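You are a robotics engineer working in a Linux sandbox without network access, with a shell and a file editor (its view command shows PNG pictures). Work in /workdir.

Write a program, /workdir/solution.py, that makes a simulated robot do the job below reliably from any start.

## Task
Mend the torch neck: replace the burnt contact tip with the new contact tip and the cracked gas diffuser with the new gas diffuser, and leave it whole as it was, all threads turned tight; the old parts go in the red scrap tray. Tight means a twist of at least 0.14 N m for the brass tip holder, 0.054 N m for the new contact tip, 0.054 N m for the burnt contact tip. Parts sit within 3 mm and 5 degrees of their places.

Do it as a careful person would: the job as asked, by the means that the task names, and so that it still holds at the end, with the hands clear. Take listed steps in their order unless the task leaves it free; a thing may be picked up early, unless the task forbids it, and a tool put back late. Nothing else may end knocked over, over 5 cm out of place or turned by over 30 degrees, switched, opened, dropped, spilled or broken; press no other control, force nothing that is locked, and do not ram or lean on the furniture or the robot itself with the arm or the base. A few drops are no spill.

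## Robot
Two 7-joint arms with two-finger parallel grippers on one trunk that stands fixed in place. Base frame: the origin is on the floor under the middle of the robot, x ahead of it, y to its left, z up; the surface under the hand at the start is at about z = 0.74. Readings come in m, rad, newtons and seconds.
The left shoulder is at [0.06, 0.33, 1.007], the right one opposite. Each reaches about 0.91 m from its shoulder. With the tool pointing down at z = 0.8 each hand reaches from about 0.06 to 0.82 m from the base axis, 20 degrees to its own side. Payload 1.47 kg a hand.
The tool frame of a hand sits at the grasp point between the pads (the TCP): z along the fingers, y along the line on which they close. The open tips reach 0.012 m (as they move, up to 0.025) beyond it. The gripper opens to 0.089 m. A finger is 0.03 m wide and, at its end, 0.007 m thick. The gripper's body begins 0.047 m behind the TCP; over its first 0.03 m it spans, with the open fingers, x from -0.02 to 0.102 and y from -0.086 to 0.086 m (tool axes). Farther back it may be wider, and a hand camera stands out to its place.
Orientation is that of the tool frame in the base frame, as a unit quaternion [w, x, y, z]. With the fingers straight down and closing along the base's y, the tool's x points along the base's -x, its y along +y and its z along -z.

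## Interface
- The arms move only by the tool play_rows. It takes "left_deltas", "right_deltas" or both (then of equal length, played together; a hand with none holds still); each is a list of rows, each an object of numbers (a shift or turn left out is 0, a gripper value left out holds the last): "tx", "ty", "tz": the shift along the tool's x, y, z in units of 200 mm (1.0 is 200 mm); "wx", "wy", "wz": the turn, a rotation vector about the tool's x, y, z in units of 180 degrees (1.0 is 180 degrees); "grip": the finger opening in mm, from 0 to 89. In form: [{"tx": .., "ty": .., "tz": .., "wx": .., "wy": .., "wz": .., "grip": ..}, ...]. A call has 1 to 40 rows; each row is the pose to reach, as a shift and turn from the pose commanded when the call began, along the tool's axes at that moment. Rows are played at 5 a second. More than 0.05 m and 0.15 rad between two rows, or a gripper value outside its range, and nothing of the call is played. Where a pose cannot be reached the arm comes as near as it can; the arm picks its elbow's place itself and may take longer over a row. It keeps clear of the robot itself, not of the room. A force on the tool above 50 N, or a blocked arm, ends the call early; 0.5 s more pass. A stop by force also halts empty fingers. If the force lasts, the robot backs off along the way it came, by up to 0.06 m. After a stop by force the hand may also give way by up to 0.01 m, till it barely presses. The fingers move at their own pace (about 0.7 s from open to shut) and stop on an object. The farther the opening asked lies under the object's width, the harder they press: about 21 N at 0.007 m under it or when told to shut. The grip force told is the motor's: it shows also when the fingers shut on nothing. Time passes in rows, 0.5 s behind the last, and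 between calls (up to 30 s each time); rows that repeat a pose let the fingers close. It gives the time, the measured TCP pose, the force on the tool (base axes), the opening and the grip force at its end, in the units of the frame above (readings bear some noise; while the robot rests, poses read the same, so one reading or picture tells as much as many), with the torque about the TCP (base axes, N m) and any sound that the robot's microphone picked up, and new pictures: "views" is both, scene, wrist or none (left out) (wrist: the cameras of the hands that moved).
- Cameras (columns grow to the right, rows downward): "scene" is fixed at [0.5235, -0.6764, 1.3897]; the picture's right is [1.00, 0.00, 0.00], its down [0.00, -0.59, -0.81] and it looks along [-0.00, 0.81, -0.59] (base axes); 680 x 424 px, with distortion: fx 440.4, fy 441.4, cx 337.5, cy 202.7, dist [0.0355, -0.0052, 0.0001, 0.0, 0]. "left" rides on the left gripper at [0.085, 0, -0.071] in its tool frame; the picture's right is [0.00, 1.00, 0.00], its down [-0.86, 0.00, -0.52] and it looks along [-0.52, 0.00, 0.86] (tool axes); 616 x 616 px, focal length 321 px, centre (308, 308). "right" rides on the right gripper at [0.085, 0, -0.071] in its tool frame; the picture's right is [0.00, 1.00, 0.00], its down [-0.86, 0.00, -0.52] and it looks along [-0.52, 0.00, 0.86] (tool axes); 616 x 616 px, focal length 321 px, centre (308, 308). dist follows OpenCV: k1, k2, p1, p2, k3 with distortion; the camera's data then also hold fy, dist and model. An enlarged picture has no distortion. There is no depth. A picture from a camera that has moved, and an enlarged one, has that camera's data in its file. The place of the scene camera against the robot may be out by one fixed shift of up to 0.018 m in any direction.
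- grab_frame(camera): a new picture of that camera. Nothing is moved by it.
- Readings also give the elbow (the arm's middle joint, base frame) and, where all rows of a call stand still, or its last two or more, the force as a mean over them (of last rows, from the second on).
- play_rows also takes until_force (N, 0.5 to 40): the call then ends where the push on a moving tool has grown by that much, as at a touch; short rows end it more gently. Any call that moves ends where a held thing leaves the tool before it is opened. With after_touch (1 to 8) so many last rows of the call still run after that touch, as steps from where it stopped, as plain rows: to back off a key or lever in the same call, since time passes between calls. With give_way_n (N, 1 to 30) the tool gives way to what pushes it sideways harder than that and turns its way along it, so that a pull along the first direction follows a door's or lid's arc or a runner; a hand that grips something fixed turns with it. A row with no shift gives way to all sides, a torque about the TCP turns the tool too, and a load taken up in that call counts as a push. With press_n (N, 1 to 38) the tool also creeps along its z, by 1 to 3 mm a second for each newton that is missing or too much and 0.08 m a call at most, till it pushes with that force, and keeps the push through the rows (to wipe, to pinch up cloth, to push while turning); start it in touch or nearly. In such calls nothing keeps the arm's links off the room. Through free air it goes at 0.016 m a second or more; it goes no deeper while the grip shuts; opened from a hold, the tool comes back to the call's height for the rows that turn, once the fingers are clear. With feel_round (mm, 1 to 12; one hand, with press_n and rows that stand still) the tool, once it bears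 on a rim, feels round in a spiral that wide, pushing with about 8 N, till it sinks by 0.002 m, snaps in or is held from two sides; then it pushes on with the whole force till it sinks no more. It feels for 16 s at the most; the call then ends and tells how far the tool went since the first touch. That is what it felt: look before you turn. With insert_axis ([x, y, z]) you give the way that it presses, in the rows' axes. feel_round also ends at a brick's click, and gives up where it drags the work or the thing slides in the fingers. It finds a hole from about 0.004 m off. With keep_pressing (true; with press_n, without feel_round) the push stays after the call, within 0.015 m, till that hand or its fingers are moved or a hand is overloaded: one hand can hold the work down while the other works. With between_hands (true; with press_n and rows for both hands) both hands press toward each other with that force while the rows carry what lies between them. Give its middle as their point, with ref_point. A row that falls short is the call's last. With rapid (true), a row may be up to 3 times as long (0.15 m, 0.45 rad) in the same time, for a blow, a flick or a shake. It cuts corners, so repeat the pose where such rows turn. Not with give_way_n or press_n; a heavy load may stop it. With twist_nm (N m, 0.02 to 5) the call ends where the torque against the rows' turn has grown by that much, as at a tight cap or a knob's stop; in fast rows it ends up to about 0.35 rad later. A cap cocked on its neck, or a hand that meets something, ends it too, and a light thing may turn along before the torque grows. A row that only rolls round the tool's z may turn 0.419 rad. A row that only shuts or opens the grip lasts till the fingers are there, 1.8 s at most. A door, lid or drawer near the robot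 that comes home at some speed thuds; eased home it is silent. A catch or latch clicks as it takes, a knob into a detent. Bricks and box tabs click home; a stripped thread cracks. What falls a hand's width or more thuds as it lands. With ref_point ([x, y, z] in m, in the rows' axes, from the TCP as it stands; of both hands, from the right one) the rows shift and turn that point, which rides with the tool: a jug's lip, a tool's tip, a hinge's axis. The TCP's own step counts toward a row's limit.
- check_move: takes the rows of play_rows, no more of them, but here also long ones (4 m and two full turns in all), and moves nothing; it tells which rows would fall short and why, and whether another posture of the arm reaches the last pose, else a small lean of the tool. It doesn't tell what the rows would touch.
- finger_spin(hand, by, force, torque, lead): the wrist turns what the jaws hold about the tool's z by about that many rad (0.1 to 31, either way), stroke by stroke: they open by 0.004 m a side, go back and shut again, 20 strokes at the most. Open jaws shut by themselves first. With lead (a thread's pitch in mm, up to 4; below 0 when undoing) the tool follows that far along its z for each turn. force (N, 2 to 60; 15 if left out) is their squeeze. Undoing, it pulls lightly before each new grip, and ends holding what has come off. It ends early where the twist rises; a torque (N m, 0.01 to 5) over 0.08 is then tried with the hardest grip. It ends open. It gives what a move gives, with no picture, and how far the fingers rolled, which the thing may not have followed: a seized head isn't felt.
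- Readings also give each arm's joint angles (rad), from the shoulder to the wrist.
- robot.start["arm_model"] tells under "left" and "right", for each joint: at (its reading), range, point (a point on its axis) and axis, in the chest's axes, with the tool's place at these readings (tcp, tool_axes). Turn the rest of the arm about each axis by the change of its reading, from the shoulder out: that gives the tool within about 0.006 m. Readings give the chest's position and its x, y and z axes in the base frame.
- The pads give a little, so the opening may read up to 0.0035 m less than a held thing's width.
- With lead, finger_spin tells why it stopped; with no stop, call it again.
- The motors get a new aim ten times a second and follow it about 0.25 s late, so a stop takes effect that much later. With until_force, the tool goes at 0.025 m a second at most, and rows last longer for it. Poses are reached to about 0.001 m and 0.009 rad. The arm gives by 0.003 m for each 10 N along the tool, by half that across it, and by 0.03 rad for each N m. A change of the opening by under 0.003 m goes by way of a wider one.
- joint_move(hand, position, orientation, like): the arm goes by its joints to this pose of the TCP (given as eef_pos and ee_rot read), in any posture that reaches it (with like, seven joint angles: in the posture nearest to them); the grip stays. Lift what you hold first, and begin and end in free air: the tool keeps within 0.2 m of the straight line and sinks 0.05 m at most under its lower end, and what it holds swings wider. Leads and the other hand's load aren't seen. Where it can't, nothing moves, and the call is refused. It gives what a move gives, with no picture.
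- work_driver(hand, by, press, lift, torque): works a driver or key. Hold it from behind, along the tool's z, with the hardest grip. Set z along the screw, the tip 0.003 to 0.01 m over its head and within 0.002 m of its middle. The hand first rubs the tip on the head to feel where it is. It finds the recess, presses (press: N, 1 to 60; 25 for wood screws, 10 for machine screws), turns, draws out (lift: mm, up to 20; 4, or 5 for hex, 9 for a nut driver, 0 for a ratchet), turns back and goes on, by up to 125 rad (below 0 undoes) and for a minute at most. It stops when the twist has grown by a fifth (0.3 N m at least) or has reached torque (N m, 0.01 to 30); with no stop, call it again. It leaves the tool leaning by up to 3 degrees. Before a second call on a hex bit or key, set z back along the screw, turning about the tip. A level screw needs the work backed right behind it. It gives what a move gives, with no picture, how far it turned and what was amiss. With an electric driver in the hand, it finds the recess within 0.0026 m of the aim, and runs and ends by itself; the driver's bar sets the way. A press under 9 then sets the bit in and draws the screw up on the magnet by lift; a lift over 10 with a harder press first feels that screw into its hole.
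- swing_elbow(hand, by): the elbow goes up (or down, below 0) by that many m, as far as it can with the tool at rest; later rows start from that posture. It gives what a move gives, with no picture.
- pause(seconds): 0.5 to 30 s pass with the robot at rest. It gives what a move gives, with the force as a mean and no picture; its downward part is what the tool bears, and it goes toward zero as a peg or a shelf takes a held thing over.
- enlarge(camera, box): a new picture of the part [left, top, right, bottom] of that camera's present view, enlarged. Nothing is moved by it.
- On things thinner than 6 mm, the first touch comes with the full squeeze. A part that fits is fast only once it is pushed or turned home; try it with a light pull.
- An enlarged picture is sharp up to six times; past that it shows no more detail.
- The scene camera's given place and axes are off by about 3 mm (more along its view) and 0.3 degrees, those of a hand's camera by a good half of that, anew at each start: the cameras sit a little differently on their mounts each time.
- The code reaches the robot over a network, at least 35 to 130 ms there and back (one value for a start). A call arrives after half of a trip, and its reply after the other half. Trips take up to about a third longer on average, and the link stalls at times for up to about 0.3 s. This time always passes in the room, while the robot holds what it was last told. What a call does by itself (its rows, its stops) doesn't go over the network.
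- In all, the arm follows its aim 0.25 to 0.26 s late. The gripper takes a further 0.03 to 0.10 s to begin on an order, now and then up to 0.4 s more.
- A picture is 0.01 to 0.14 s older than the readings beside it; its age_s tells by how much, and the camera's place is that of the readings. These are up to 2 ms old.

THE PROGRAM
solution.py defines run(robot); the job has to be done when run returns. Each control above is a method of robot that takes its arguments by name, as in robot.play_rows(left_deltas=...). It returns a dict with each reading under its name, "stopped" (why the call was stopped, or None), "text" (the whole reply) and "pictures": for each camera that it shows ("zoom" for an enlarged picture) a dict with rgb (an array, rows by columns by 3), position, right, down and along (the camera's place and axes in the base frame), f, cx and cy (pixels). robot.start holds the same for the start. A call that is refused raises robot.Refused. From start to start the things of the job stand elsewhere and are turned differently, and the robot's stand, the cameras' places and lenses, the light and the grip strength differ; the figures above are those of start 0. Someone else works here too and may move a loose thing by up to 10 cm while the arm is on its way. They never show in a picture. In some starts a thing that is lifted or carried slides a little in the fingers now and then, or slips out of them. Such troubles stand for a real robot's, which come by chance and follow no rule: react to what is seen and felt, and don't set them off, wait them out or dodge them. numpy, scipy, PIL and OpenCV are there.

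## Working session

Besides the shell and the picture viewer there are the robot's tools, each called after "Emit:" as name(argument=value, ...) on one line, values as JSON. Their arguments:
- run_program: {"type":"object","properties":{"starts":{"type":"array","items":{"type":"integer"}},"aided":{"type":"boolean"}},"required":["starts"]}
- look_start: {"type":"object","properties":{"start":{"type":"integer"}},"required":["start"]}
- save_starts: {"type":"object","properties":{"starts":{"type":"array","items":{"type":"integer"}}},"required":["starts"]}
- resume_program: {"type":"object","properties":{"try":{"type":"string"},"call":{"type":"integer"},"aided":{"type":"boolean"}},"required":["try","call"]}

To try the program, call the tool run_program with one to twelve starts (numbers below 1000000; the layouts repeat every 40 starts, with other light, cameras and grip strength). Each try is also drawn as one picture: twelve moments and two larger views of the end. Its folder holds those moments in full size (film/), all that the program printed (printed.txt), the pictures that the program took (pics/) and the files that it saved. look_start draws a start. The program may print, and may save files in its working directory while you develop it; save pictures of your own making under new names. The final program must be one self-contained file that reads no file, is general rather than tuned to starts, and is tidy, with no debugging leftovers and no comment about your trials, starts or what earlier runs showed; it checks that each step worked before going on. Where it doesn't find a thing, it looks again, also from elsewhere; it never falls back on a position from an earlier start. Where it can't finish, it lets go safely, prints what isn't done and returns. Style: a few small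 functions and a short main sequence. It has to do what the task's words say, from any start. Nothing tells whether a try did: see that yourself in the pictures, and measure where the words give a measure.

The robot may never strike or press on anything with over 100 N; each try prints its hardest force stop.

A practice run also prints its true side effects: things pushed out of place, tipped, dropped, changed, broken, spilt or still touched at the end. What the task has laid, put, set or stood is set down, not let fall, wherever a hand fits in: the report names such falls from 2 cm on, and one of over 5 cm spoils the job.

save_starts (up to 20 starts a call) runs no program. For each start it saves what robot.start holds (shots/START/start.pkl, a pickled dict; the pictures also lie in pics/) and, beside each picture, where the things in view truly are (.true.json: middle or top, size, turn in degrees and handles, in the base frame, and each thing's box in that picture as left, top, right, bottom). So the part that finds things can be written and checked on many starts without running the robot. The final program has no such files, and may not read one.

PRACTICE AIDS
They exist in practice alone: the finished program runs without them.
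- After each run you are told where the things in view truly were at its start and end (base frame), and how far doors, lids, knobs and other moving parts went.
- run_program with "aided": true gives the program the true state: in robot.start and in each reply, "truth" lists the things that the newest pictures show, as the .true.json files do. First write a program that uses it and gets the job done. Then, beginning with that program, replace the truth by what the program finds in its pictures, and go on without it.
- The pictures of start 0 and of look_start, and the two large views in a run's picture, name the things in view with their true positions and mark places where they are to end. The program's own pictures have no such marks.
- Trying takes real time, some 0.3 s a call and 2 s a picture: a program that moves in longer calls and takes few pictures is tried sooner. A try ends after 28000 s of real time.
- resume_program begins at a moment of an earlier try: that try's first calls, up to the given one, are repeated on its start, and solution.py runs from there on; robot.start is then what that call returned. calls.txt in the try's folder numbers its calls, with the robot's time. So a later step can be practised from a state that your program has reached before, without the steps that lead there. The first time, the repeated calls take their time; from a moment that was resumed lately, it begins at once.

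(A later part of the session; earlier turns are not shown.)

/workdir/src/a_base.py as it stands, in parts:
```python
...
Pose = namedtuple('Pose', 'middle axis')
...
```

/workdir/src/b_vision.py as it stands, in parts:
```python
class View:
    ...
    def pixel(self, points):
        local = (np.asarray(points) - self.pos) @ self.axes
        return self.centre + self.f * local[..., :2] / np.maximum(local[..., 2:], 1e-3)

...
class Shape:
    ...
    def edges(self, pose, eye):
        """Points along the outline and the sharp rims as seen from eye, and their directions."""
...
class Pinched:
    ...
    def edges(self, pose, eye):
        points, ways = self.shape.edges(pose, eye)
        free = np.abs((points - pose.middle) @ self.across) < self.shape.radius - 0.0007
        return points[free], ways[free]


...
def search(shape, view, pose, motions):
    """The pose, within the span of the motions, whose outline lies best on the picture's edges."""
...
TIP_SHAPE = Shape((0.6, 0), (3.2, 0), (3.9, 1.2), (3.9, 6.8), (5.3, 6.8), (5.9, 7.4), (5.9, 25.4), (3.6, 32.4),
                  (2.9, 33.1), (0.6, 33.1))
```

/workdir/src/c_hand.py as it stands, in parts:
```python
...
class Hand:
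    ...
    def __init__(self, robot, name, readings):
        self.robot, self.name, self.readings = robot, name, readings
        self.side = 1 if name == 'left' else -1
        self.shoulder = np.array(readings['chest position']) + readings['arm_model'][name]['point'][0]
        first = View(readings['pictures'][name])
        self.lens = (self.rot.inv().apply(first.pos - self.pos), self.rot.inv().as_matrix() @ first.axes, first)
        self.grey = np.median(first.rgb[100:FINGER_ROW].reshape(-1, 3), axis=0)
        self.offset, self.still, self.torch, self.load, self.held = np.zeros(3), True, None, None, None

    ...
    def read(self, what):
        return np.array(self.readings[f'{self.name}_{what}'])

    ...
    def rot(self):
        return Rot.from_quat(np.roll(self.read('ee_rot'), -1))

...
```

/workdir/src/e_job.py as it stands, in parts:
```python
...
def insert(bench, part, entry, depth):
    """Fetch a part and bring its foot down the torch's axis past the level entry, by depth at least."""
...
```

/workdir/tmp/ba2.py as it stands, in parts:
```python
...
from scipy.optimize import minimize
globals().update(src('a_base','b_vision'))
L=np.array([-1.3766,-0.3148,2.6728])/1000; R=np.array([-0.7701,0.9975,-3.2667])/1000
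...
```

Emit:
run_program(starts=[7,12,2,47,52,87,92,13,14,15,16,18], aided=true)

```text
start 7: the program crashed; ended at 240 s after 76 calls; force stops 0; side effects: none; picture: runs/019_start7/film.png
truly, at the start (base frame, m): new gas diffuser middle [0.61, 0.248, 0.749], turned -107.0 degrees; new contact tip middle [0.68, 0.284, 0.756], turned -168.0 degrees; copper nozzle middle [0.595, 0.1, 0.879], turned -90.0 degrees; burnt contact tip middle [0.595, 0.1, 0.904], turned -90.0 degrees; neck scrap tray top [0.516, -0.032, 0.744], turned -88.0 degrees
truly, at the end (base frame, m): brown insulator middle [0.595, 0.1, 0.86], turned -90.0 degrees; new gas diffuser middle [0.61, 0.248, 0.749], turned -107.0 degrees; brass tip holder middle [0.595, 0.1, 0.879], turned -106.0 degrees; copper nozzle middle [0.355, 0.0, 0.78], turned -97.0 degrees; burnt contact tip middle [0.595, 0.1, 0.904], turned -106.0 degrees; cracked gas diffuser middle [0.595, 0.1, 0.883], turned 141.0 degrees; neck scrap tray top [0.516, -0.032, 0.744], turned -88.0 degrees; red scrap tray middle [0.516, -0.032, 0.752], turned -88.0 degrees; leaflet middle [0.858, 0.083, 0.873], turned -81.0 degrees
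before brass tip ho:-90/0.879 burnt contac:-90/0.904 cracked gas :-90/0.883
Traceback (most recent call last):
  File "solution.py", line 1141, in run
    tighten_holder(bench)
    ~~~~~~~~~~~~~~^^^^^^^
  File "solution.py", line 969, in tighten_holder
    tighten(hand, 3, torque=0.2, force=30)
    ~~~~~~~^^^^^^^^^^^^^^^^^^^^^^^^^^^^^^^
  File "solution.py", line 962, in tighten
    raise Retry('the thread does not come tight')
<run_path>.Retry: the thread does not come tight

start 12: the program ran to its end; ended at 254 s after 174 calls; force stops 0; side effects: none; picture: runs/019_start12/film.png
truly, at the start (base frame, m): new gas diffuser middle [0.377, 0.105, 0.749], turned 59.0 degrees; new contact tip middle [0.461, -0.098, 0.756], turned -145.0 degrees; copper nozzle middle [0.545, -0.1, 0.879], turned -90.0 degrees; burnt contact tip middle [0.545, -0.1, 0.904], turned -90.0 degrees; neck scrap tray top [0.465, -0.217, 0.744], turned -58.0 degrees; red scrap tray middle [0.465, -0.217, 0.752], turned -58.0 degrees
truly, at the end (base frame, m): brown insulator middle [0.545, -0.1, 0.86], turned -90.0 degrees; new gas diffuser middle [0.377, 0.105, 0.749], turned 59.0 degrees; brass tip holder middle [0.545, -0.1, 0.879], turned -105.0 degrees; new contact tip middle [0.461, -0.098, 0.756], turned -145.0 degrees; copper nozzle middle [0.364, -0.021, 0.78], turned -93.0 degrees; burnt contact tip middle [0.545, -0.1, 0.904], turned 103.0 degrees; cracked gas diffuser middle [0.545, -0.1, 0.883], turned -116.0 degrees; neck scrap tray top [0.465, -0.217, 0.744], turned -58.0 degrees; red scrap tray middle [0.465, -0.217, 0.752], turned -58.0 degrees; leaflet middle [0.857, -0.229, 0.873], turned -85.0 degrees
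before brass tip ho:-90/0.879 burnt contac:-90/0.904 cracked gas :-90/0.883
tightened brass tip ho:-105/0.879 burnt contac:-105/0.904 cracked gas :-116/0.883
110:-0.06 112:-0.03 114:-0.02 116:-0.05 118:-0.03 120:-0.01 122:-0.04 124:-0.04 126:-0.03 128:-0.02 133:-0.02 138:-0.00 143:0.00 148:-0.01
brass tip ho:-105/0.879 burnt contac:-68/0.904 cracked gas :-116/0.883
['fingers rolled: -3.002', 'strokes: 3']
after brass tip ho:-105/0.879 burnt contac:103/0.904 cracked gas :-116/0.883

start 2: the program ran to its end; ended at 232 s after 153 calls; force stops 0; side effects: none; picture: runs/019_start2/film.png
truly, at the start (base frame, m): new gas diffuser middle [0.587, 0.014, 0.749], turned 79.0 degrees; new contact tip middle [0.554, -0.024, 0.756], turned -84.0 degrees; copper nozzle middle [0.545, -0.1, 0.879], turned -90.0 degrees; burnt contact tip middle [0.545, -0.1, 0.904], turned -90.0 degrees; neck scrap tray top [0.511, -0.304, 0.744], turned -55.0 degrees
truly, at the end (base frame, m): brown insulator middle [0.545, -0.1, 0.86], turned -90.0 degrees; new gas diffuser middle [0.587, 0.014, 0.749], turned 79.0 degrees; brass tip holder middle [0.545, -0.1, 0.879], turned -104.0 degrees; new contact tip middle [0.554, -0.024, 0.756], turned -84.0 degrees; copper nozzle middle [0.385, -0.019, 0.78], turned -93.0 degrees; burnt contact tip middle [0.545, -0.1, 0.904], turned 104.0 degrees; cracked gas diffuser middle [0.545, -0.1, 0.883], turned -117.0 degrees; neck scrap tray top [0.511, -0.304, 0.744], turned -55.0 degrees; leaflet middle [0.771, -0.049, 0.873], turned -101.0 degrees; red scrap tray middle [0.511, -0.304, 0.752], turned -55.0 degrees
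before brass tip ho:-90/0.879 burnt contac:-90/0.904 cracked gas :-90/0.883
tightened brass tip ho:-105/0.879 burnt contac:-105/0.904 cracked gas :-117/0.883
110:-0.05 112:-0.06 114:-0.05 116:-0.07 118:-0.04 120:-0.04 122:-0.06 124:-0.06 126:-0.05 128:-0.07 133:-0.02 138:-0.00 143:-0.03 148:0.02
brass tip ho:-104/0.879 burnt contac:-67/0.904 cracked gas :-117/0.883
['fingers rolled: -3.002', 'strokes: 3']
after brass tip ho:-104/0.879 burnt contac:104/0.904 cracked gas :-117/0.883

start 47: the program crashed; ended at 70 s after 46 calls; force stops 0; side effects: none; picture: runs/019_start47/film.png
truly, at the start (base frame, m): new gas diffuser middle [0.61, 0.248, 0.749], turned -107.0 degrees; new contact tip middle [0.68, 0.283, 0.756], turned -168.0 degrees; copper nozzle middle [0.595, 0.1, 0.879], turned -90.0 degrees; burnt contact tip middle [0.595, 0.1, 0.904], turned -90.0 degrees; neck scrap tray top [0.516, -0.033, 0.744], turned -88.0 degrees; red scrap tray middle [0.516, -0.033, 0.752], turned -88.0 degrees
truly, at the end (base frame, m): brown insulator middle [0.595, 0.1, 0.86], turned -90.0 degrees; new gas diffuser middle [0.61, 0.248, 0.749], turned -107.0 degrees; brass tip holder middle [0.595, 0.1, 0.879], turned -90.0 degrees; new contact tip middle [0.68, 0.283, 0.756], turned -168.0 degrees; copper nozzle middle [0.356, -0.004, 0.78], turned -100.0 degrees; burnt contact tip middle [0.595, 0.1, 0.904], turned -90.0 degrees; cracked gas diffuser middle [0.595, 0.1, 0.883], turned -90.0 degrees; neck scrap tray top [0.516, -0.033, 0.744], turned -88.0 degrees; red scrap tray middle [0.516, -0.033, 0.752], turned -88.0 degrees
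Traceback (most recent call last):
  File "solution.py", line 1137, in run
    survey(bench); remove_nozzle(bench)
                   ~~~~~~~~~~~~~^^^^^^^
  File "solution.py", line 951, in remove_nozzle
    set_aside(bench, bench.torch_hands())
    ~~~~~~~~~^^^^^^^^^^^^^^^^^^^^^^^^^^^^
  File "solution.py", line 905, in set_aside
    if not put_down(bench, places, pitches):
           ~~~~~~~~^^^^^^^^^^^^^^^^^^^^^^^^
  File "solution.py", line 883, in put_down
    hand.glide(tcp + 0.03 * UP, angles, step=0.025)
    ~~~~~~~~~~^^^^^^^^^^^^^^^^^^^^^^^^^^^^^^^^^^^^^
  File "solution.py", line 352, in glide
    stopped = self.play(poses, **options)
  File "solution.py", line 341, in play
    self.rest()
    ~~~~~~~~~^^
  File "solution.py", line 329, in rest
    raise Retry(f'the {part.name} slipped out of the fingers')
<run_path>.Retry: the nozzle slipped out of the fingers

start 52: the program ran to its end; ended at 251 s after 166 calls; force stops 0; side effects: none; picture: runs/019_start52/film.png
truly, at the start (base frame, m): new gas diffuser middle [0.377, 0.105, 0.749], turned 59.0 degrees; new contact tip middle [0.461, -0.098, 0.756], turned -145.0 degrees; copper nozzle middle [0.545, -0.1, 0.879], turned -90.0 degrees; burnt contact tip middle [0.545, -0.1, 0.904], turned -90.0 degrees; neck scrap tray top [0.464, -0.217, 0.744], turned -58.0 degrees; red scrap tray middle [0.464, -0.217, 0.752], turned -58.0 degrees
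truly, at the end (base frame, m): brown insulator middle [0.545, -0.1, 0.86], turned -90.0 degrees; new gas diffuser middle [0.377, 0.105, 0.749], turned 59.0 degrees; brass tip holder middle [0.545, -0.1, 0.879], turned -103.0 degrees; new contact tip middle [0.461, -0.098, 0.756], turned -145.0 degrees; copper nozzle middle [0.364, -0.02, 0.78], turned -93.0 degrees; burnt contact tip middle [0.545, -0.1, 0.904], turned 101.0 degrees; cracked gas diffuser middle [0.545, -0.1, 0.883], turned -117.0 degrees; neck scrap tray top [0.464, -0.217, 0.744], turned -58.0 degrees; red scrap tray middle [0.464, -0.217, 0.752], turned -58.0 degrees; leaflet middle [0.857, -0.23, 0.873], turned -85.0 degrees
before brass tip ho:-90/0.879 burnt contac:-90/0.904 cracked gas :-90/0.883
tightened brass tip ho:-104/0.879 burnt contac:-104/0.904 cracked gas :-117/0.883
110:-0.06 112:-0.03 114:-0.04 116:-0.04 118:-0.03 120:-0.04 122:-0.03 124:-0.05 126:-0.05 128:-0.03 133:-0.04 138:-0.04 143:-0.03 148:-0.02
brass tip ho:-103/0.879 burnt contac:-71/0.904 cracked gas :-117/0.883
['fingers rolled: -3.002', 'strokes: 3']
after brass tip ho:-103/0.879 burnt contac:101/0.904 cracked gas :-117/0.883

start 87: the program ran to its end; ended at 233 s after 156 calls; force stops 0; side effects: none; picture: runs/019_start87/film.png
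truly, at the start (base frame, m): new gas diffuser middle [0.61, 0.248, 0.749], turned -107.0 degrees; new contact tip middle [0.68, 0.283, 0.756], turned -168.0 degrees; copper nozzle middle [0.595, 0.1, 0.879], turned -90.0 degrees; burnt contact tip middle [0.595, 0.1, 0.904], turned -90.0 degrees; neck scrap tray top [0.516, -0.033, 0.744], turned -88.0 degrees
truly, at the end (base frame, m): brown insulator middle [0.595, 0.1, 0.86], turned -90.0 degrees; new gas diffuser middle [0.61, 0.248, 0.749], turned -107.0 degrees; brass tip holder middle [0.595, 0.1, 0.879], turned -103.0 degrees; copper nozzle middle [0.355, -0.002, 0.78], turned -97.0 degrees; burnt contact tip middle [0.595, 0.1, 0.904], turned 100.0 degrees; cracked gas diffuser middle [0.595, 0.1, 0.883], turned -118.0 degrees; neck scrap tray top [0.516, -0.033, 0.744], turned -88.0 degrees; red scrap tray middle [0.516, -0.033, 0.752], turned -88.0 degrees; leaflet middle [0.858, 0.083, 0.873], turned -81.0 degrees
before brass tip ho:-90/0.879 burnt contac:-90/0.904 cracked gas :-90/0.883
tightened brass tip ho:-103/0.879 burnt contac:-103/0.904 cracked gas :-118/0.883
129:-0.02 130:-0.04 132:-0.02 134:-0.04 137:-0.06 138:-0.04 140:-0.07 142:-0.04 144:-0.03 147:-0.03 152:-0.01 157:-0.02 162:0.00 167:-0.01
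brass tip ho:-103/0.879 burnt contac:-72/0.904 cracked gas :-118/0.883
['fingers rolled: -3.002', 'strokes: 3']
after brass tip ho:-103/0.879 burnt contac:100/0.904 cracked gas :-118/0.883

start 92: the program ran to its end; ended at 231 s after 157 calls; force stops 0; side effects: none; picture: runs/019_start92/film.png
truly, at the start (base frame, m): new gas diffuser middle [0.377, 0.105, 0.749], turned 59.0 degrees; new contact tip middle [0.461, -0.098, 0.756], turned -145.0 degrees; copper nozzle middle [0.545, -0.1, 0.879], turned -90.0 degrees; burnt contact tip middle [0.545, -0.1, 0.904], turned -90.0 degrees; neck scrap tray top [0.464, -0.217, 0.744], turned -58.0 degrees
truly, at the end (base frame, m): brown insulator middle [0.545, -0.1, 0.86], turned -90.0 degrees; new gas diffuser middle [0.377, 0.105, 0.749], turned 59.0 degrees; brass tip holder middle [0.545, -0.1, 0.879], turned -102.0 degrees; new contact tip middle [0.461, -0.098, 0.756], turned -145.0 degrees; copper nozzle middle [0.365, -0.021, 0.78], turned -93.0 degrees; burnt contact tip middle [0.545, -0.1, 0.904], turned 101.0 degrees; cracked gas diffuser middle [0.545, -0.1, 0.883], turned -115.0 degrees; neck scrap tray top [0.464, -0.217, 0.744], turned -58.0 degrees; red scrap tray middle [0.464, -0.217, 0.752], turned -58.0 degrees; leaflet middle [0.857, -0.23, 0.873], turned -85.0 degrees
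before brass tip ho:-90/0.879 burnt contac:-90/0.904 cracked gas :-90/0.883
tightened brass tip ho:-103/0.879 burnt contac:-103/0.904 cracked gas :-116/0.883
111:-0.03 112:-0.06 114:-0.05 116:-0.04 118:-0.02 120:-0.04 122:-0.07 124:-0.03 126:-0.03 128:-0.05 133:-0.04 138:-0.04 144:-0.02 149:-0.02
brass tip ho:-103/0.879 burnt contac:-71/0.904 cracked gas :-115/0.883
['fingers rolled: -3.002', 'strokes: 3']
after brass tip ho:-102/0.879 burnt contac:101/0.904 cracked gas :-115/0.883

start 13: the program ran to its end; ended at 227 s after 152 calls; force stops 0; side effects: none; picture: runs/019_start13/film.png
truly, at the start (base frame, m): new gas diffuser middle [0.455, 0.047, 0.749], turned 124.0 degrees; new contact tip middle [0.578, 0.093, 0.756], turned 107.0 degrees; copper nozzle middle [0.545, -0.1, 0.879], turned -90.0 degrees; burnt contact tip middle [0.545, -0.1, 0.904], turned -90.0 degrees; neck scrap tray top [0.548, -0.308, 0.744], turned -98.0 degrees
truly, at the end (base frame, m): brown insulator middle [0.545, -0.1, 0.86], turned -90.0 degrees; new gas diffuser middle [0.455, 0.047, 0.749], turned 124.0 degrees; brass tip holder middle [0.545, -0.1, 0.879], turned -102.0 degrees; new contact tip middle [0.578, 0.093, 0.756], turned 107.0 degrees; copper nozzle middle [0.404, -0.082, 0.78], turned -93.0 degrees; burnt contact tip middle [0.545, -0.1, 0.904], turned 104.0 degrees; cracked gas diffuser middle [0.545, -0.1, 0.883], turned -116.0 degrees; neck scrap tray top [0.548, -0.308, 0.744], turned -98.0 degrees; leaflet middle [0.77, -0.109, 0.873], turned -77.0 degrees; red scrap tray middle [0.548, -0.308, 0.752], turned -98.0 degrees
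before brass tip ho:-90/0.879 burnt contac:-90/0.904 cracked gas :-90/0.883
tightened brass tip ho:-103/0.879 burnt contac:-103/0.904 cracked gas :-117/0.883
110:-0.03 112:-0.04 114:-0.07 116:-0.05 118:-0.04 120:-0.01 122:-0.04 124:-0.04 126:-0.03 128:-0.03 133:-0.01 138:-0.01 143:-0.00 148:0.00
brass tip ho:-102/0.879 burnt contac:-68/0.904 cracked gas :-116/0.883
['fingers rolled: -3.002', 'strokes: 3']
after brass tip ho:-102/0.879 burnt contac:104/0.904 cracked gas :-116/0.883

start 14: the program ran to its end; ended at 244 s after 170 calls; force stops 0; side effects: none; picture: runs/019_start14/film.png
truly, at the start (base frame, m): new gas diffuser middle [0.655, 0.143, 0.749], turned -113.0 degrees; new contact tip middle [0.568, 0.046, 0.756], turned 85.0 degrees; copper nozzle middle [0.645, -0.05, 0.879], turned -90.0 degrees; burnt contact tip middle [0.645, -0.05, 0.904], turned -90.0 degrees; neck scrap tray top [0.564, -0.112, 0.744], turned -77.0 degrees
truly, at the end (base frame, m): brown insulator middle [0.645, -0.05, 0.86], turned -90.0 degrees; new gas diffuser middle [0.655, 0.143, 0.749], turned -113.0 degrees; brass tip holder middle [0.645, -0.05, 0.879], turned -102.0 degrees; new contact tip middle [0.568, 0.046, 0.756], turned 85.0 degrees; copper nozzle middle [0.428, 0.011, 0.78], turned -84.0 degrees; burnt contact tip middle [0.645, -0.05, 0.904], turned 73.0 degrees; cracked gas diffuser middle [0.645, -0.049, 0.883], turned -116.0 degrees; neck scrap tray top [0.564, -0.112, 0.744], turned -77.0 degrees; red scrap tray middle [0.564, -0.112, 0.752], turned -77.0 degrees; leaflet middle [0.862, 0.051, 0.873], turned -93.0 degrees
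before brass tip ho:-90/0.879 burnt contac:-90/0.904 cracked gas :-90/0.883
tightened brass tip ho:-102/0.879 burnt contac:-102/0.904 cracked gas :-116/0.883
-123:-0.01 -120:-0.01 -118:0.04 -116:0.00 -115:-0.02 -112:-0.01 -110:-0.03 -109:-0.04 -107:-0.05 -105:-0.04 -100:-0.07 -94:-0.03 -89:-0.01 -84:-0.05
brass tip ho:-102/0.879 burnt contac:-96/0.904 cracked gas :-116/0.883
['fingers rolled: -3.002', 'strokes: 2']
after brass tip ho:-102/0.879 burnt contac:73/0.904 cracked gas :-116/0.883

start 15: the program ran to its end; ended at 228 s after 155 calls; force stops 0; side effects: none; picture: runs/019_start15/film.png
truly, at the start (base frame, m): new gas diffuser middle [0.461, 0.1, 0.749], turned 14.0 degrees; new contact tip middle [0.578, 0.205, 0.756], turned 102.0 degrees; copper nozzle middle [0.595, 0.0, 0.879], turned -90.0 degrees; burnt contact tip middle [0.595, 0.0, 0.904], turned -90.0 degrees; neck scrap tray top [0.48, -0.009, 0.744], turned -94.0 degrees; red scrap tray middle [0.48, -0.009, 0.752], turned -94.0 degrees
truly, at the end (base frame, m): brown insulator middle [0.595, 0.0, 0.86], turned -90.0 degrees; new gas diffuser middle [0.461, 0.1, 0.749], turned 14.0 degrees; brass tip holder middle [0.595, 0.0, 0.879], turned -104.0 degrees; new contact tip middle [0.578, 0.205, 0.756], turned 102.0 degrees; copper nozzle middle [0.494, -0.18, 0.78], turned -13.0 degrees; burnt contact tip middle [0.595, 0.0, 0.904], turned 105.0 degrees; cracked gas diffuser middle [0.595, 0.0, 0.883], turned -115.0 degrees; neck scrap tray top [0.48, -0.009, 0.744], turned -94.0 degrees; red scrap tray middle [0.48, -0.009, 0.752], turned -94.0 degrees; leaflet middle [0.885, -0.112, 0.873], turned -86.0 degrees
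before brass tip ho:-90/0.879 burnt contac:-90/0.904 cracked gas :-90/0.883
tightened brass tip ho:-104/0.879 burnt contac:-104/0.904 cracked gas :-115/0.883
120:-0.05 122:-0.03 124:-0.03 126:-0.06 128:-0.03 130:-0.04 132:-0.03 134:-0.06 136:-0.03 138:-0.03 143:-0.02 148:-0.01 153:-0.01 158:-0.01
brass tip ho:-104/0.879 burnt contac:-67/0.904 cracked gas :-115/0.883
['fingers rolled: -3.002', 'strokes: 3']
after brass tip ho:-104/0.879 burnt contac:105/0.904 cracked gas :-115/0.883

start 16: the program ran to its end; ended at 233 s after 162 calls; force stops 0; side effects: none; picture: runs/019_start16/film.png
truly, at the start (base frame, m): new gas diffuser middle [0.498, 0.182, 0.749], turned -110.0 degrees; new contact tip middle [0.453, 0.251, 0.756], turned -64.0 degrees; copper nozzle middle [0.545, 0.0, 0.879], turned -90.0 degrees; burnt contact tip middle [0.545, 0.0, 0.904], turned -90.0 degrees; neck scrap tray top [0.474, -0.165, 0.744], turned -86.0 degrees; red scrap tray middle [0.474, -0.165, 0.752], turned -86.0 degrees
truly, at the end (base frame, m): brown insulator middle [0.545, 0.0, 0.86], turned -90.0 degrees; new gas diffuser middle [0.498, 0.182, 0.749], turned -110.0 degrees; brass tip holder middle [0.545, 0.0, 0.879], turned -100.0 degrees; new contact tip middle [0.453, 0.251, 0.756], turned -64.0 degrees; copper nozzle middle [0.404, -0.001, 0.78], turned -85.0 degrees; burnt contact tip middle [0.545, 0.0, 0.904], turned 87.0 degrees; cracked gas diffuser middle [0.545, 0.0, 0.883], turned -117.0 degrees; neck scrap tray top [0.474, -0.165, 0.744], turned -86.0 degrees; leaflet middle [0.768, -0.098, 0.873], turned -83.0 degrees; red scrap tray middle [0.474, -0.165, 0.752], turned -86.0 degrees
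before brass tip ho:-90/0.879 burnt contac:-90/0.904 cracked gas :-90/0.883
tightened brass tip ho:-101/0.879 burnt contac:-101/0.904 cracked gas :-117/0.883
117:-0.01 120:-0.05 121:-0.03 124:-0.04 126:-0.06 128:-0.06 130:-0.01 132:-0.03 134:-0.03 136:-0.01 141:-0.04 146:-0.03 151:-0.05 156:-0.02
brass tip ho:-100/0.879 burnt contac:-85/0.904 cracked gas :-117/0.883
['fingers rolled: -3.002', 'strokes: 3']
after brass tip ho:-100/0.879 burnt contac:87/0.904 cracked gas :-117/0.883

start 18: the program ran to its end; ended at 246 s after 179 calls; force stops 0; side effects: none; picture: runs/019_start18/film.png
truly, at the start (base frame, m): new gas diffuser middle [0.592, -0.015, 0.749], turned -110.0 degrees; new contact tip middle [0.451, 0.219, 0.756], turned 113.0 degrees; copper nozzle middle [0.545, 0.1, 0.879], turned -90.0 degrees; burnt contact tip middle [0.545, 0.1, 0.904], turned -90.0 degrees; neck scrap tray top [0.497, -0.027, 0.744], turned -113.0 degrees; red scrap tray middle [0.497, -0.027, 0.752], turned -113.0 degrees
truly, at the end (base frame, m): brown insulator middle [0.545, 0.1, 0.86], turned -90.0 degrees; brass tip holder middle [0.545, 0.1, 0.879], turned -103.0 degrees; new contact tip middle [0.451, 0.219, 0.756], turned 113.0 degrees; copper nozzle middle [0.344, 0.02, 0.78], turned -96.0 degrees; burnt contact tip middle [0.545, 0.1, 0.904], turned 96.0 degrees; cracked gas diffuser middle [0.545, 0.1, 0.883], turned -117.0 degrees; neck scrap tray top [0.497, -0.027, 0.744], turned -113.0 degrees; red scrap tray middle [0.497, -0.027, 0.752], turned -113.0 degrees; leaflet middle [0.773, 0.152, 0.873], turned -85.0 degrees
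before brass tip ho:-90/0.879 burnt contac:-90/0.904 cracked gas :-90/0.883
tightened brass tip ho:-103/0.879 burnt contac:-103/0.904 cracked gas :-117/0.883
126:-0.03 128:-0.00 131:-0.00 133:-0.05 134:-0.04 137:-0.06 139:-0.06 141:-0.03 142:-0.04 144:-0.04 149:-0.03 154:-0.03 159:-0.02 164:-0.03
brass tip ho:-103/0.879 burnt contac:-76/0.904 cracked gas :-117/0.883
['fingers rolled: -3.002', 'strokes: 3']
after brass tip ho:-103/0.879 burnt contac:96/0.904 cracked gas :-117/0.883
```

```bash
cd /workdir && sed -n '/== putting/,$p' runs/018_start5/log.txt | sed 's/np.float64//g; s/ Tz[-0-9.]*//' | grep -v colour | cut -c1-260 | awk 'NR>=8 && NR<=75' | grep -v pause
```

```text
[ 494.3]       .201 l play_r 6  p[0.4554 0.0398 0.8613] a[15.1 -0. ] w40.9/0.0 F[ 0.1 -0.2  0.4] j[ 0.1  0.2  0.6  2.1 -0.2  0.8 -2.1] 
[ 495.4]    see#203 examine nozzle l s=0.67 [0.4552 0.0396 0.7804] ax [0. 0. 1.] TRUE [0.455, 0.04, 0.78] tilt 0
[ 496.5]       .204 l play_r 1  p[0.4552 0.04   0.8518] a[15.1 -0. ] w40.9/0.0 F[ 0.5  0.8 -0.2] j[ 0.1  0.3  0.6  2.1 -0.2  0.8 -2.1] 
[ 499.5]       .205 l play_r 12 {'until_force': 3} p[0.4547 0.0404 0.7933] a[15.1 -0. ] w40.9/0.0 F[ 0.1 -0.2  0.4] j[ 0.1  0.4  0.5  2.2 -0.3  0.7 -2. ] 
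[ 500.2]       .206 l play_r 1  p[0.4561 0.0392 0.7914] a[15.1  0. ] w40.9/0.1 F[1.1 0.1 0.5] j[ 0.1  0.4  0.5  2.1 -0.3  0.7 -2. ] 
[ 501.2]       .207 l play_r 1 {'grip': 0} p[0.4552 0.0394 0.7915] a[15.1  0. ] w27.0/24.8 F[-0.7  0.   0.2] j[ 0.1  0.4  0.5  2.1 -0.3  0.7 -2. ] 
[ 502.6]       .208 l play_r 4  p[0.4551 0.0393 0.8217] a[15.1  0.2] w27.0/0.0 F[-0.9  0.3  0.4] j[ 0.1  0.3  0.6  2.1 -0.3  0.7 -2.1] 
[ 504.5]       .209 l play_r 7  p[0.4553 0.0402 0.9901] a[15.1  0. ] w26.4/24.9 F[ 0.2 -0.4 -1.4] j[ 0.   0.1  0.6  1.9 -0.   1.2 -2.2] 
[ 505.9]       .210 l play_r 4  p[ 0.5945 -0.0002  0.9897] a[13.2  0. ] w26.4/24.9 F[-0.6 -0.7 -0.6] j[ 0.2  0.6  0.5  1.2 -0.3  1.4 -2.2] 
[ 507.0]    see#212 inspect nozzle l s=0.29 u=0.16 tool [ 0.5  0.4 15.3] ax [-0.25   0.    -0.968] exp [-0.   0.  11.1] TRUE [ 6.3  0.5 40.5] tilt 20
[ 508.1]       .213 l play_r 1  p[ 0.5947 -0.0012  0.9763] a[13.2 -0.2] w26.4/25.2 F[-1.6 -0.2 -0.1] j[ 0.2  0.6  0.5  1.2 -0.3  1.4 -2.2] 
[ 510.6]       .215 l play_r 22 {'until_force': 3} p[ 0.5948 -0.0012  0.9728] a[13.3 -0.2] w26.4/25.0 F[-0.9 -0.5 -0.5] j[ 0.2  0.6  0.5  1.2 -0.3  1.4 -2.2] !! ["stopped in row 5 (left hand): the force on the tool changed by as much as was asked; the commande
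[ 511.7]    insert nozzle: in by [-0.5771  0.2482 -2.1359] force [-1.1 -0.2 -0.5]
[ 514.6]       .217 l play_r 2 {'press_n': 8, 'feel_round': 3} p[ 0.5917 -0.0032  0.9618] a[13.2 -0.9] w26.4/24.9 F[-2.1 -0.7  0.1] j[ 0.2  0.6  0.5  1.3 -0.3  1.3 -2.2] !! ['the left tool went since the first touch: [-0.0035, -0.0012, -0.0076]', 'stopped in r
[ 515.6]    felt round: in by [2.8229 2.4482 9.1641] force [-2.4 -0.1 -0.9]
[ 516.6]       .219 l play_r 2  p[ 0.5923 -0.003   0.9904] a[13.1 -0.6] w26.4/24.9 F[ 0.4 -0.2 -1.7] j[ 0.2  0.6  0.5  1.2 -0.3  1.4 -2.2] 
[ 518.2]       .220 l play_r 4  p[ 0.454  -0.0001  0.9901] a[15.2 -0.1] w25.0/2.0 F[-0.6  0.  -0.8] j[ 0.1  0.2  0.6  1.8 -0.1  1.2 -2.1] !! ['heard: thud']
[ 519.2] RETRY fit_nozzle: the nozzle slipped out of the fingers
[ 519.2]    tray [ 616. -186.] [117.  92.] 85
[ 519.2]    see#223 examine nozzle l s=0.54 [0.535  0.0047 0.7804] ax [ 0.  0. -1.] TRUE [0.535, 0.005, 0.781] tilt 180
[ 522.6]       .224 l play_r 5 {'grip': (40.9)} p[0.5309 0.003  0.9905] a[14.8 32.2] w41.4/0.0 F[ 0.5 -0.6 -0.4] j[ 0.2  0.2  0.6  1.9 -0.7  0.9 -1.7] 
[ 523.6]    tray [ 617. -172.] [91. 92.] 85
[ 523.6]    see#227 examine nozzle l s=0.53 [0.5357 0.0053 0.7804] ax [ 0.  0. -1.] TRUE [0.535, 0.005, 0.78] tilt 180
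[ 523.6] pick nozzle left [0.5314 0.0041 0.7951] [15. 32.]
[ 526.0]       .228 l play_r 6  p[0.5314 0.0042 0.8658] a[15.3 32. ] w41.4/0.2 F[ 0.5 -0.5 -0.5] j[ 0.3  0.4  0.5  2.  -1.   0.7 -1.4] 
[ 527.1]    see#230 examine nozzle l s=0.59 [0.5358 0.0047 0.7804] ax [ 0.  0. -1.] TRUE [0.535, 0.005, 0.78] tilt 180
[ 528.1]       .231 l play_r 1  p[0.5317 0.003  0.8555] a[14.8 31.9] w41.4/0.0 F[-0.9 -0.4  0. ] j[ 0.3  0.4  0.5  2.  -1.1  0.7 -1.4] 
[ 531.1]       .232 l play_r 12 {'until_force': 3} p[0.5321 0.0033 0.7985] a[14.8 32. ] w41.4/0.1 F[0.7 0.5 0.7] j[ 0.3  0.5  0.4  2.  -1.2  0.7 -1.2] 
[ 531.8]       .233 l play_r 1  p[0.5311 0.0034 0.7953] a[14.8 32. ] w41.4/0.1 F[ 0.3  0.3 -0.4] j[ 0.3  0.5  0.4  2.  -1.2  0.7 -1.2] 
[ 533.0]       .234 l play_r 1 {'grip': 0} p[0.531  0.0034 0.7952] a[14.8 32. ] w26.8/24.8 F[-0.4  0.   0.6] j[ 0.3  0.5  0.4  2.  -1.2  0.7 -1.2] 
[ 534.4]       .235 l play_r 4  p[0.5306 0.0044 0.8249] a[14.8 31.9] w26.8/25.3 F[ 0.3  0.2 -0.8] j[ 0.3  0.4  0.4  2.  -1.1  0.7 -1.3] 
[ 536.3]       .236 l play_r 7  p[0.5306 0.0043 0.9896] a[15.2 31.9] w26.8/25.3 F[ 0.1  0.4 -1.6] j[ 0.2  0.2  0.6  1.9 -0.7  0.9 -1.7] 
[ 540.1]       .237 l play_r 16  p[0.4657 0.0088 0.9899] a[ 45.1 -58. ] w26.8/24.6 F[ 0.3 -0.8 -0.9] j[-0.2  0.5  0.7  1.6  0.6  1.5 -2.1] 
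[ 541.2]    see#239 inspect nozzle l s=0.76 u=0.73 tool [ 5.4 -0.4 16.5] ax [0.527 0.    0.85 ] exp [ 3.6 -0.  15.2] TRUE [ 4.5 -0.6 14.6] tilt 90
[ 541.2] put nozzle left [0.4653 0.0097 0.7584] [ 45. -58.]
[ 544.2]       .241 l play_r 9  p[0.4645 0.0096 0.7886] a[ 44.9 -57.9] w26.8/24.7 F[ 0.6  0.5 -1.3] j[-0.1  0.9  0.6  1.7  0.5  1.2 -2.3] 
[ 546.2]       .242 l play_r 6 {'until_force': 4} p[0.4637 0.0093 0.7661] a[ 44.8 -58. ] w26.8/24.8 F[ 0.  -0.5  1.1] j[-0.1  0.9  0.6  1.7  0.5  1.2 -2.3] !! ["stopped in row 6 (left hand): the force on the tool changed by as much as was asked; the commanded 
[ 547.3]    touched at 7.7 mm, force [ 0.6 -0.3  0.2]
[ 548.2]       .244 l play_r 1 {'grip': 38.8} p[0.4636 0.0094 0.7661] a[ 44.9 -58. ] w38.2/0.4 F[0.3 0.4 0. ] j[-0.1  0.9  0.6  1.7  0.5  1.2 -2.3] 
[ 550.4]       .245 l play_r 8  p[0.4646 0.0101 0.8257] a[ 44.9 -58. ] w38.2/0.0 F[-0.1  0.4  0.6] j[-0.2  0.8  0.6  1.7  0.5  1.3 -2.3] 
[ 552.3]       .246 l play_r 7  p[0.4649 0.0105 0.9905] a[ 44.9 -57.9] w38.2/0.0 F[ 0.7 -0.2 -0.5] j[-0.3  0.5  0.7  1.6  0.6  1.5 -2.1] 
[ 557.3]       .247 l play_r 22 {'grip': (40.9)} p[ 0.4496 -0.0043  0.9896] a[203.3 -57.8] w41.1/0.1 F[-0.1  0.2  0.7] j[-1.3 -0.8  2.1  1.5  2.7 -1.  -1.5] 
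[ 558.6]       .248 l play_r 3 {'grip': (40.9)} p[ 0.4489 -0.0061  0.9899] a[225.  -58.1] w41.1/0.0 F[ 1.2  0.5 -0.9] j[-1.7 -1.1  2.3  1.   2.8 -1.4 -1.4] 
[ 559.7]    see#251 examine nozzle l s=0.72 [ 0.4605 -0.0053  0.7535] ax [-0.7  -0.71 -0.  ] TRUE [0.46, -0.005, 0.754] tilt 90
[ 559.7] pick nozzle left [ 0.4555 -0.0103  0.7675] [225. -58.]
[ 561.0]       .252 l play_r 1 {'grip': (40.9)} p[ 0.455  -0.0105  0.9903] a[225.4 -57.7] w41.1/0.1 F[-0.7 -0.1 -0.4] j[-1.8 -1.1  2.3  0.9  2.9 -1.5 -1.4] 
[ 563.2]       .253 l play_r 8  p[ 0.4571 -0.0094  0.8091] a[224.9 -58.2] w41.1/0.0 F[0.8 0.6 0.2] j[-1.8 -1.3  2.5  0.9  2.8 -1.3 -1.1] 
[ 564.2]    see#255 examine nozzle l s=0.78 [ 0.4606 -0.0052  0.7538] ax [-0.71 -0.71 -0.  ] TRUE [0.46, -0.005, 0.754] tilt 90
[ 565.5]       .256 l play_r 1  p[ 0.455  -0.0102  0.8004] a[225.2 -58.2] w41.1/0.0 F[ 0.3  0.1 -0.3] j[-1.8 -1.4  2.5  0.9  2.8 -1.3 -1.1] 
[ 567.3]       .257 l play_r 6 {'until_force': 3} p[ 0.4547 -0.0106  0.7696] a[225.3 -58.1] w41.1/0.0 F[ 0.9 -0.2 -0.7] j[-1.8 -1.5  2.5  0.8  2.8 -1.3 -1.1] 
[ 568.0]       .258 l play_r 1  p[ 0.4556 -0.0108  0.7676] a[225.2 -58. ] w41.1/0.1 F[-0.5  0.4 -0.2] j[-1.8 -1.5  2.5  0.8  2.8 -1.3 -1.1] 
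[ 569.0]       .259 l play_r 1 {'grip': 0} p[ 0.4557 -0.0106  0.7676] a[225.2 -57.8] w26.8/25.6 F[-0.8 -0.2 -0.3] j[-1.8 -1.5  2.5  0.8  2.8 -1.3 -1.1] 
[ 570.4]       .260 l play_r 4  p[ 0.4552 -0.0102  0.7978] a[225.2 -57.8] w26.8/24.9 F[-0.2  0.1 -1.6] j[-1.8 -1.4  2.5  0.9  2.8 -1.3 -1.1] 
[ 572.5]       .261 l play_r 8  p[ 0.4556 -0.0111  0.9908] a[225.2 -57.6] w26.8/25.1 F[-0.2 -0.4 -2.1] j[-1.8 -1.1  2.4  0.9  2.7 -1.5 -1.4] 
[ 574.8]       .262 l play_r 13  p[0.4595 0.0015 0.99  ] a[225.   -8.1] w26.8/24.5 F[ 0.6 -0.2 -1.3] j[-2.3 -0.8  3.   0.8  3.1 -1.5 -1.6] !! ['left hand out of reach, approached as far as the arm can: row 8 (row 8: joint 3, 5 at its end (1 is at the shoulder)
[ 575.5]       .263 l play_r 6  p[0.4596 0.0014 0.9899] a[225.1  -8.2] w26.8/25.1 F[ 0.9  0.3 -0.7] j[-2.3 -0.8  3.   0.8  3.1 -1.5 -1.6] !! ['left hand out of reach, approached as far as the arm can: row 1 (row 1: joint 3, 5 at its end (1 is at the shoulder);
```

```bash
cd /workdir && grep finger runs/019_start7/log.txt | sed 's/ j\[[^]]*\]//; s/np.float64//g' | cut -c1-250; for s in 2 3 4 5 6 7 8 9 10 11 12 17; do grep -h -E "inspect" runs/018_start$s/log.txt | sed "s/^/$s /" | awk '{print}' ; done | sed 's/see#[0-9]* inspect //; s/  */ /g' | python -c "
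import sys,re
for l in sys.stdin:
    m=re.search(r'tool \[(.*?)\] ax \[(.*?)\] exp \[(.*?)\] TRUE \[(.*?)\] tilt (\d+)',l)
    if not m: print('NO TRUTH',l[:100]); continue
    t,a,e,T=[[float(x) for x in g.split()] for g in m.groups()[:4]]
    if abs(T[0]-e[0])>2 or abs(T[2]-e[2])>1.5 or abs(t[0]-T[0])>2.2 or int(m.group(5))>1: print(l.strip()[:170])
"
```

```text
[ 139.8]       .72 l finger 0 {'by': 3, 'lead': (1.25), 'torque': 0.2, 'force': 30} p[0.5951 0.1002 0.8905] a[43.6  0.1] w29.3/0.0 F[ 0.  -0.4  0.2] Tz-0.03 !! ['fingers rolled: 3.002', 'strokes: 6']
[ 179.6]       .73 l finger 0 {'by': 3, 'lead': (1.25), 'torque': 0.2, 'force': 30} p[0.5951 0.1005 0.8905] a[88.1 -0. ] w29.6/0.0 F[0.1 0.  0.2] Tz-0.02 !! ['fingers rolled: 1.99', 'strokes: 6', 'stopped: the twist at the wrist rose to the torque as
[ 198.7]       .74 l finger 0 {'by': 3, 'lead': (1.25), 'torque': 0.2, 'force': 30} p[0.5939 0.0999 0.8907] a[-38.2   0.1] w30.1/0.1 F[-0.2  1.1 -0.7] Tz0.0 !! ['fingers rolled: 3.002', 'strokes: 3']
[ 222.9]       .75 l finger 0 {'by': 3, 'lead': (1.25), 'torque': 0.2, 'force': 30} p[0.5951 0.1002 0.8906] a[89.9 -0.2] w30.7/0.1 F[0.2 0.5 0.2] Tz-0.01 !! ['fingers rolled: 3.002', 'strokes: 3']
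[ 239.9]       .76 l finger 0 {'by': 3, 'lead': (1.25), 'torque': 0.2, 'force': 30} p[0.5953 0.1005 0.8911] a[38.2 -0.3] w30.5/0.0 F[-0.5 -0.9  0.4] Tz0.01 !! ['fingers rolled: 3.002', 'strokes: 3']
2 [ 223.7] burnt contact tip r s=0.78 u=0.72 tool [ 2.2 0.3 17.7] ax [ 0.043 0. -0.999] exp [-0.2 -0. 19.2] TRUE [-0.1 0.6 20.1] tilt 0
3 [ 213.7] burnt contact tip r s=0.78 u=0.76 tool [ 2.5 0.1 17.1] ax [ 0.038 0. -0.999] exp [-0.3 0. 19.5] TRUE [-0.2 -0.2 19.8] tilt 0
3 [ 218.9] burnt contact tip r s=0.75 u=0.75 tool [ 2.4 -0. 17.5] ax [ 0.041 -0. -0.999] exp [-0.3 0. 19.5] TRUE [-0.4 -0. 20.7] tilt 1
4 [ 206.8] burnt contact tip r s=0.75 u=0.75 tool [ 2.3 -0.3 16.9] ax [ 0.034 -0. -0.999] exp [ 0.2 0. 19.4] TRUE [-0. 0.3 19.8] tilt 0
5 [ 63.0] nozzle l s=0.53 u=0.78 tool [-4.1 -0.7 14.5] ax [-0.075 0. -0.997] exp [ 0.3 -0. 10.6] TRUE [-0.1 -0.3 11.7] tilt 1
5 [ 217.2] burnt contact tip r s=0.76 u=0.77 tool [ 1.7 0.4 17.2] ax [ 0.03 -0. -1. ] exp [ 0.1 0. 18.2] TRUE [-0. 0.1 19.8] tilt 0
5 [ 364.8] new contact tip l s=0.81 u=0.80 tool [ 2.1 -0.8 16.6] ax [ 0.034 0. -0.999] exp [ 0.4 0. 19.4] TRUE [-0.2 -0.4 18.8] tilt 0
5 [ 507.0] nozzle l s=0.29 u=0.16 tool [ 0.5 0.4 15.3] ax [-0.25 0. -0.968] exp [-0. 0. 11.1] TRUE [ 6.3 0.5 40.5] tilt 20
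5 [ 541.2] nozzle l s=0.76 u=0.73 tool [ 5.4 -0.4 16.5] ax [0.527 0. 0.85 ] exp [ 3.6 -0. 15.2] TRUE [ 4.5 -0.6 14.6] tilt 90
6 [ 64.5] nozzle l s=0.53 u=0.79 tool [-3.7 -0.6 13.6] ax [-0.073 0. -0.997] exp [ 0.5 -0. 10.3] TRUE [ 0.1 -0.1 10.7] tilt 0
6 [ 69.0] nozzle l s=0.54 u=0.36 tool [-3.9 -0.8 13.6] ax [-0.069 -0. -0.998] exp [ 0.5 -0. 10.3] TRUE [ 0.7 -0.4 10.9] tilt 1
6 [ 342.3] new gas diffuser l s=0.29 u=0.68 tool [-3.9 -0.3 23.4] ax [ 0.095 0. -0.996] exp [-0.4 -0. 19.9] TRUE [-1.5 0.3 19.5] tilt 0
7 [ 210.8] burnt contact tip l s=0.57 u=0.32 tool [ 1.7 0.8 20.4] ax [-0.056 -0. -0.998] exp [-0.1 -0. 19.5] TRUE [ 0.5 -0. 21.3] tilt 0
8 [ 67.5] nozzle l s=0.51 u=0.76 tool [-3.8 0.9 13.9] ax [-0.067 -0. -0.998] exp [ 0.6 0. 10.7] TRUE [-0.1 0.6 11.9] tilt 0
8 [ 72.3] nozzle l s=0.55 u=0.45 tool [-3.7 0.7 13.9] ax [-0.064 0. -0.998] exp [ 0.6 0. 10.7] TRUE [ 0.4 -0.1 11.1] tilt 0
8 [ 223.3] burnt contact tip r s=0.76 u=0.16 tool [ 2.1 0. 21.9] ax [ 0.042 0. -0.999] exp [-0.1 0. 18.6] TRUE [-0.2 -0.5 24.7] tilt 0
8 [ 229.3] burnt contact tip r s=0.73 u=0.73 tool [ 2.1 -0.1 21.8] ax [ 0.044 0. -0.999] exp [ 2.1 0. 21.9] TRUE [-0.2 0. 25.2] tilt 0
9 [ 75.1] nozzle l s=0.53 u=0.43 tool [-4.3 -0.6 14.7] ax [-0.057 0. -0.998] exp [ 0.5 -0. 10.5] TRUE [ 0.4 0.1 11.2] tilt 1
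9 [ 80.0] nozzle l s=0.60 u=0.46 tool [-2.4 -1. 12.5] ax [-0.027 0. -1. ] exp [ 0.5 -0. 10.5] TRUE [ 0.7 -0.4 11.1] tilt 1
9 [ 227.6] burnt contact tip l s=0.75 u=0.75 tool [ 1.4 -0.3 19.1] ax [ 0.025 -0. -1. ] exp [ 0.3 -0. 20.4] TRUE [ 0. 0. 22.1] tilt 1
9 [ 234.3] burnt contact tip l s=0.80 u=0.79 tool [ 2.9 0.7 18.7] ax [ 0.028 0. -1. ] exp [ 0.3 -0. 20.4] TRUE [ 0.4 0.2 22. ] tilt 1
9 [ 276.7] cracked gas diffuser l s=0.84 u=0.84 tool [-0.8 -0.6 19.9] ax [ 0.003 -0. -1. ] exp [ 0.5 -0. 20.2] TRUE [ 0.5 0.1 19.6] tilt 15
9 [ 439.1] new contact tip l s=0.51 u=0.13 tool [-2.8 -0.7 30.4] ax [ 0.001 0. -1. ] exp [-0.3 -0. 19.1] TRUE [-0.8 0.4 28.3] tilt 1
9 [ 442.1] new contact tip l s=0.54 u=0.51 tool [-2.4 -0.9 29.8] ax [ 0.007 0. -1. ] exp [-2.8 -0.7 30.4] TRUE [-0.7 0. 27.9] tilt 2
9 [ 471.7] new contact tip l s=0.44 u=0.80 tool [-4.6 -0.6 27.1] ax [ 0.055 -0. -0.999] exp [ 1. -0. 19.7] TRUE [ 1.2 0.4 19.3] tilt 1
9 [ 619.3] nozzle l s=0.62 u=0.79 tool [-4.2 -0.6 12.3] ax [ 0.029 0. -1. ] exp [ 0.6 -0. 10.6] TRUE [ 1.5 0.4 11. ] tilt 0
10 [ 57.9] nozzle l s=0.49 u=0.33 tool [-4.4 -0.8 14.9] ax [-0.069 -0. -0.998] exp [ 0.3 -0. 11.1] TRUE [-0.8 -0.1 11.5] tilt 0
10 [ 62.8] nozzle l s=0.79 u=0.51 tool [-0.5 -1.5 11.5] ax [ 0.008 0. -1. ] exp [-4.4 -0.8 14.9] TRUE [-0.8 -0.6 11.7] tilt 4
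10 [ 227.9] burnt contact tip r s=0.73 u=0.71 tool [ 2. -0.1 16.9] ax [ 0.045 0. -0.999] exp [-0.6 -0. 18.6] TRUE [-0.1 -0.3 20.5] tilt 0
10 [ 265.8] cracked gas diffuser r s=0.76 u=0.24 tool [-0.4 0.1 22.7] ax [ 0.007 0. -1. ] exp [-0.7 0. 21.1] TRUE [-0.2 0.3 22.8] tilt 0
10 [ 455.3] new contact tip l s=0.34 u=0.76 tool [ 4.5 -0.6 16. ] ax [ 0.163 -0. -0.987] exp [ 0.1 0. 19.7] TRUE [-0. -0.3 20.1] tilt 0
10 [ 602.8] nozzle l s=0.60 u=0.78 tool [-2.1 -1.1 10.8] ax [-0.04 -0. -0.999] exp [ 0.5 0. 10.3] TRUE [ 0.2 -0.4 9.6] tilt 0
12 [ 71.3] nozzle l s=0.78 u=0.40 tool [ 0.9 -0.4 10.2] ax [ 0.037 -0. -0.999] exp [ 0.4 -0. 9.7] TRUE [-0.2 -0.2 10.4] tilt 2
12 [ 76.8] nozzle l s=0.81 u=0.32 tool [ 0.9 -0.5 13.9] ax [ 0.063 0. -0.998] exp [ 0.9 -0.4 10.2] TRUE [-0.4 -0. 14.4] tilt 1
12 [ 250.8] burnt contact tip r s=0.62 u=0.52 tool [ 3. -0.1 17.9] ax [ 0.011 -0. -1. ] exp [-0.5 0. 19.4] TRUE [-0.6 -0.6 21.1] tilt 1
12 [ 255.4] burnt contact tip r s=0.63 u=0.51 tool [ 2.1 -0.1 18.7] ax [ 0.007 0. -1. ] exp [-0.5 0. 19.4] TRUE [-0.3 0.5 21.2] tilt 0
17 [ 226.6] burnt contact tip r s=0.70 u=0.71 tool [ 2.3 0.1 16.9] ax [ 0.032 -0. -0.999] exp [ 0.4 0. 18.6] TRUE [-0.1 0.2 20.1] tilt 0
17 [ 232.6] burnt contact tip r s=0.71 u=0.71 tool [ 2.3 -0. 16.5] ax [ 0.038 0. -0.999] exp [ 0.4 0. 18.6] TRUE [ 0.1 0.1 20.3] tilt 1
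17 [ 397.7] new contact tip r s=0.63 u=0.50 tool [ 1.2 0.2 24.5] ax [-1. 0. -0.025] exp [ 3.2 -0. 20. ] TRUE [ 3.8 -0.1 22.5] tilt 91
```

```bash
cd /workdir && cat > tmp/off.py <<'E'
import pickle,glob,json,os,sys,numpy as np,cv2
g={}
def load():
    s='\n\n'.join(open(f'/workdir/src/{p}.py').read() for p in ['a_base','b_vision','c_hand','d_bench'])
    exec(''.join(l for l in s.splitlines(True) if '# DEBUG' not in l),g); return g
def items(pattern,tag=None):
    for d in sorted(glob.glob('/workdir/runs/'+pattern)):
        if not os.path.exists(d+'/meta.pkl'): continue
        pics={}
        for f in glob.glob(d+'/pics/*_zoom.json'):
            j=json.load(open(f)); pics[(round(j['f'],2),round(j['cx'],1),round(j['cy'],1),tuple(np.round(j['position'],4)))]=f[:-5]+'.png'
        for m in pickle.load(open(d+'/meta.pkl','rb')):
            if tag and m['tag'] not in tag: continue
            c=m['cam']; f=f"{d}/pics/{m['n']:03d}_zoom.png"
            if not os.path.exists(f): continue
            m['file']=f; m['run']=os.path.basename(d); yield m
def view(m):
    return g['View'](dict(m['cam'],rgb=cv2.imread(m['file'])[:,:,::-1].copy()),m['offset'])
def draw(v,shape,poses,label='',size=420,gain=1.6):
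    im=np.clip(v.rgb[:,:,::-1]*gain,0,255).astype(np.uint8).copy()
    for pose,col in zip(poses,[(0,255,0),(0,0,255),(255,255,0)]):
        for p in v.pixel(shape.edges(pose,v.pos)[0]):
            if np.all(np.abs(p)<3000): cv2.circle(im,(int(p[0]*16),int(p[1]*16)),14,col,-1,cv2.LINE_AA,4)
    im=cv2.resize(im,(size,size),interpolation=cv2.INTER_AREA); cv2.putText(im,label,(2,14),0,0.45,(0,255,255),1); return im
def sheet(ims,cols,out):
    ims=ims+[np.zeros_like(ims[0])]*(-len(ims)%cols)
    cv2.imwrite(out,np.vstack([np.hstack(ims[i:i+cols]) for i in range(0,len(ims),cols)]))
E
cat > tmp/o1.py <<'E'
import sys; sys.path.insert(0,'/workdir/tmp')
from off import *
G=load(); globals().update({k:v for k,v in G.items() if k not in('__name__',)})
ims=[]
for m in items('018_start[45]','inspect'):
    if 'tip' not in m['part']: continue
    v=view(m); rot=Rot.from_quat(m['quat'])
    exp=Pose(m['pos']+rot.apply(m['held'][0]),rot.apply(m['held'][1]))
    im=draw(v,TIP_SHAPE,[Pose(*m['pose']),exp],m['run'],size=1232,gain=2.2 if 'burnt' in m['part'] else 1.3)
    ims.append(im[150:1050,400:830])
print(len(ims))
sheet(ims[:4],4,'/workdir/tmp/a.png')
E
python tmp/o1.py
```

```text
0Traceback (most recent call last):
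  File "/workdir/tmp/o1.py", line 12, in <module>
    sheet(ims[:4],4,'/workdir/tmp/a.png')
    ~~~~~^^^^^^^^^^^^^^^^^^^^^^^^^^^^^^^^
  File "/workdir/tmp/off.py", line 26, in sheet
    ims=ims+[np.zeros_like(ims[0])]*(-len(ims)%cols)
                           ~~~^^^
IndexError: list index out of range
```

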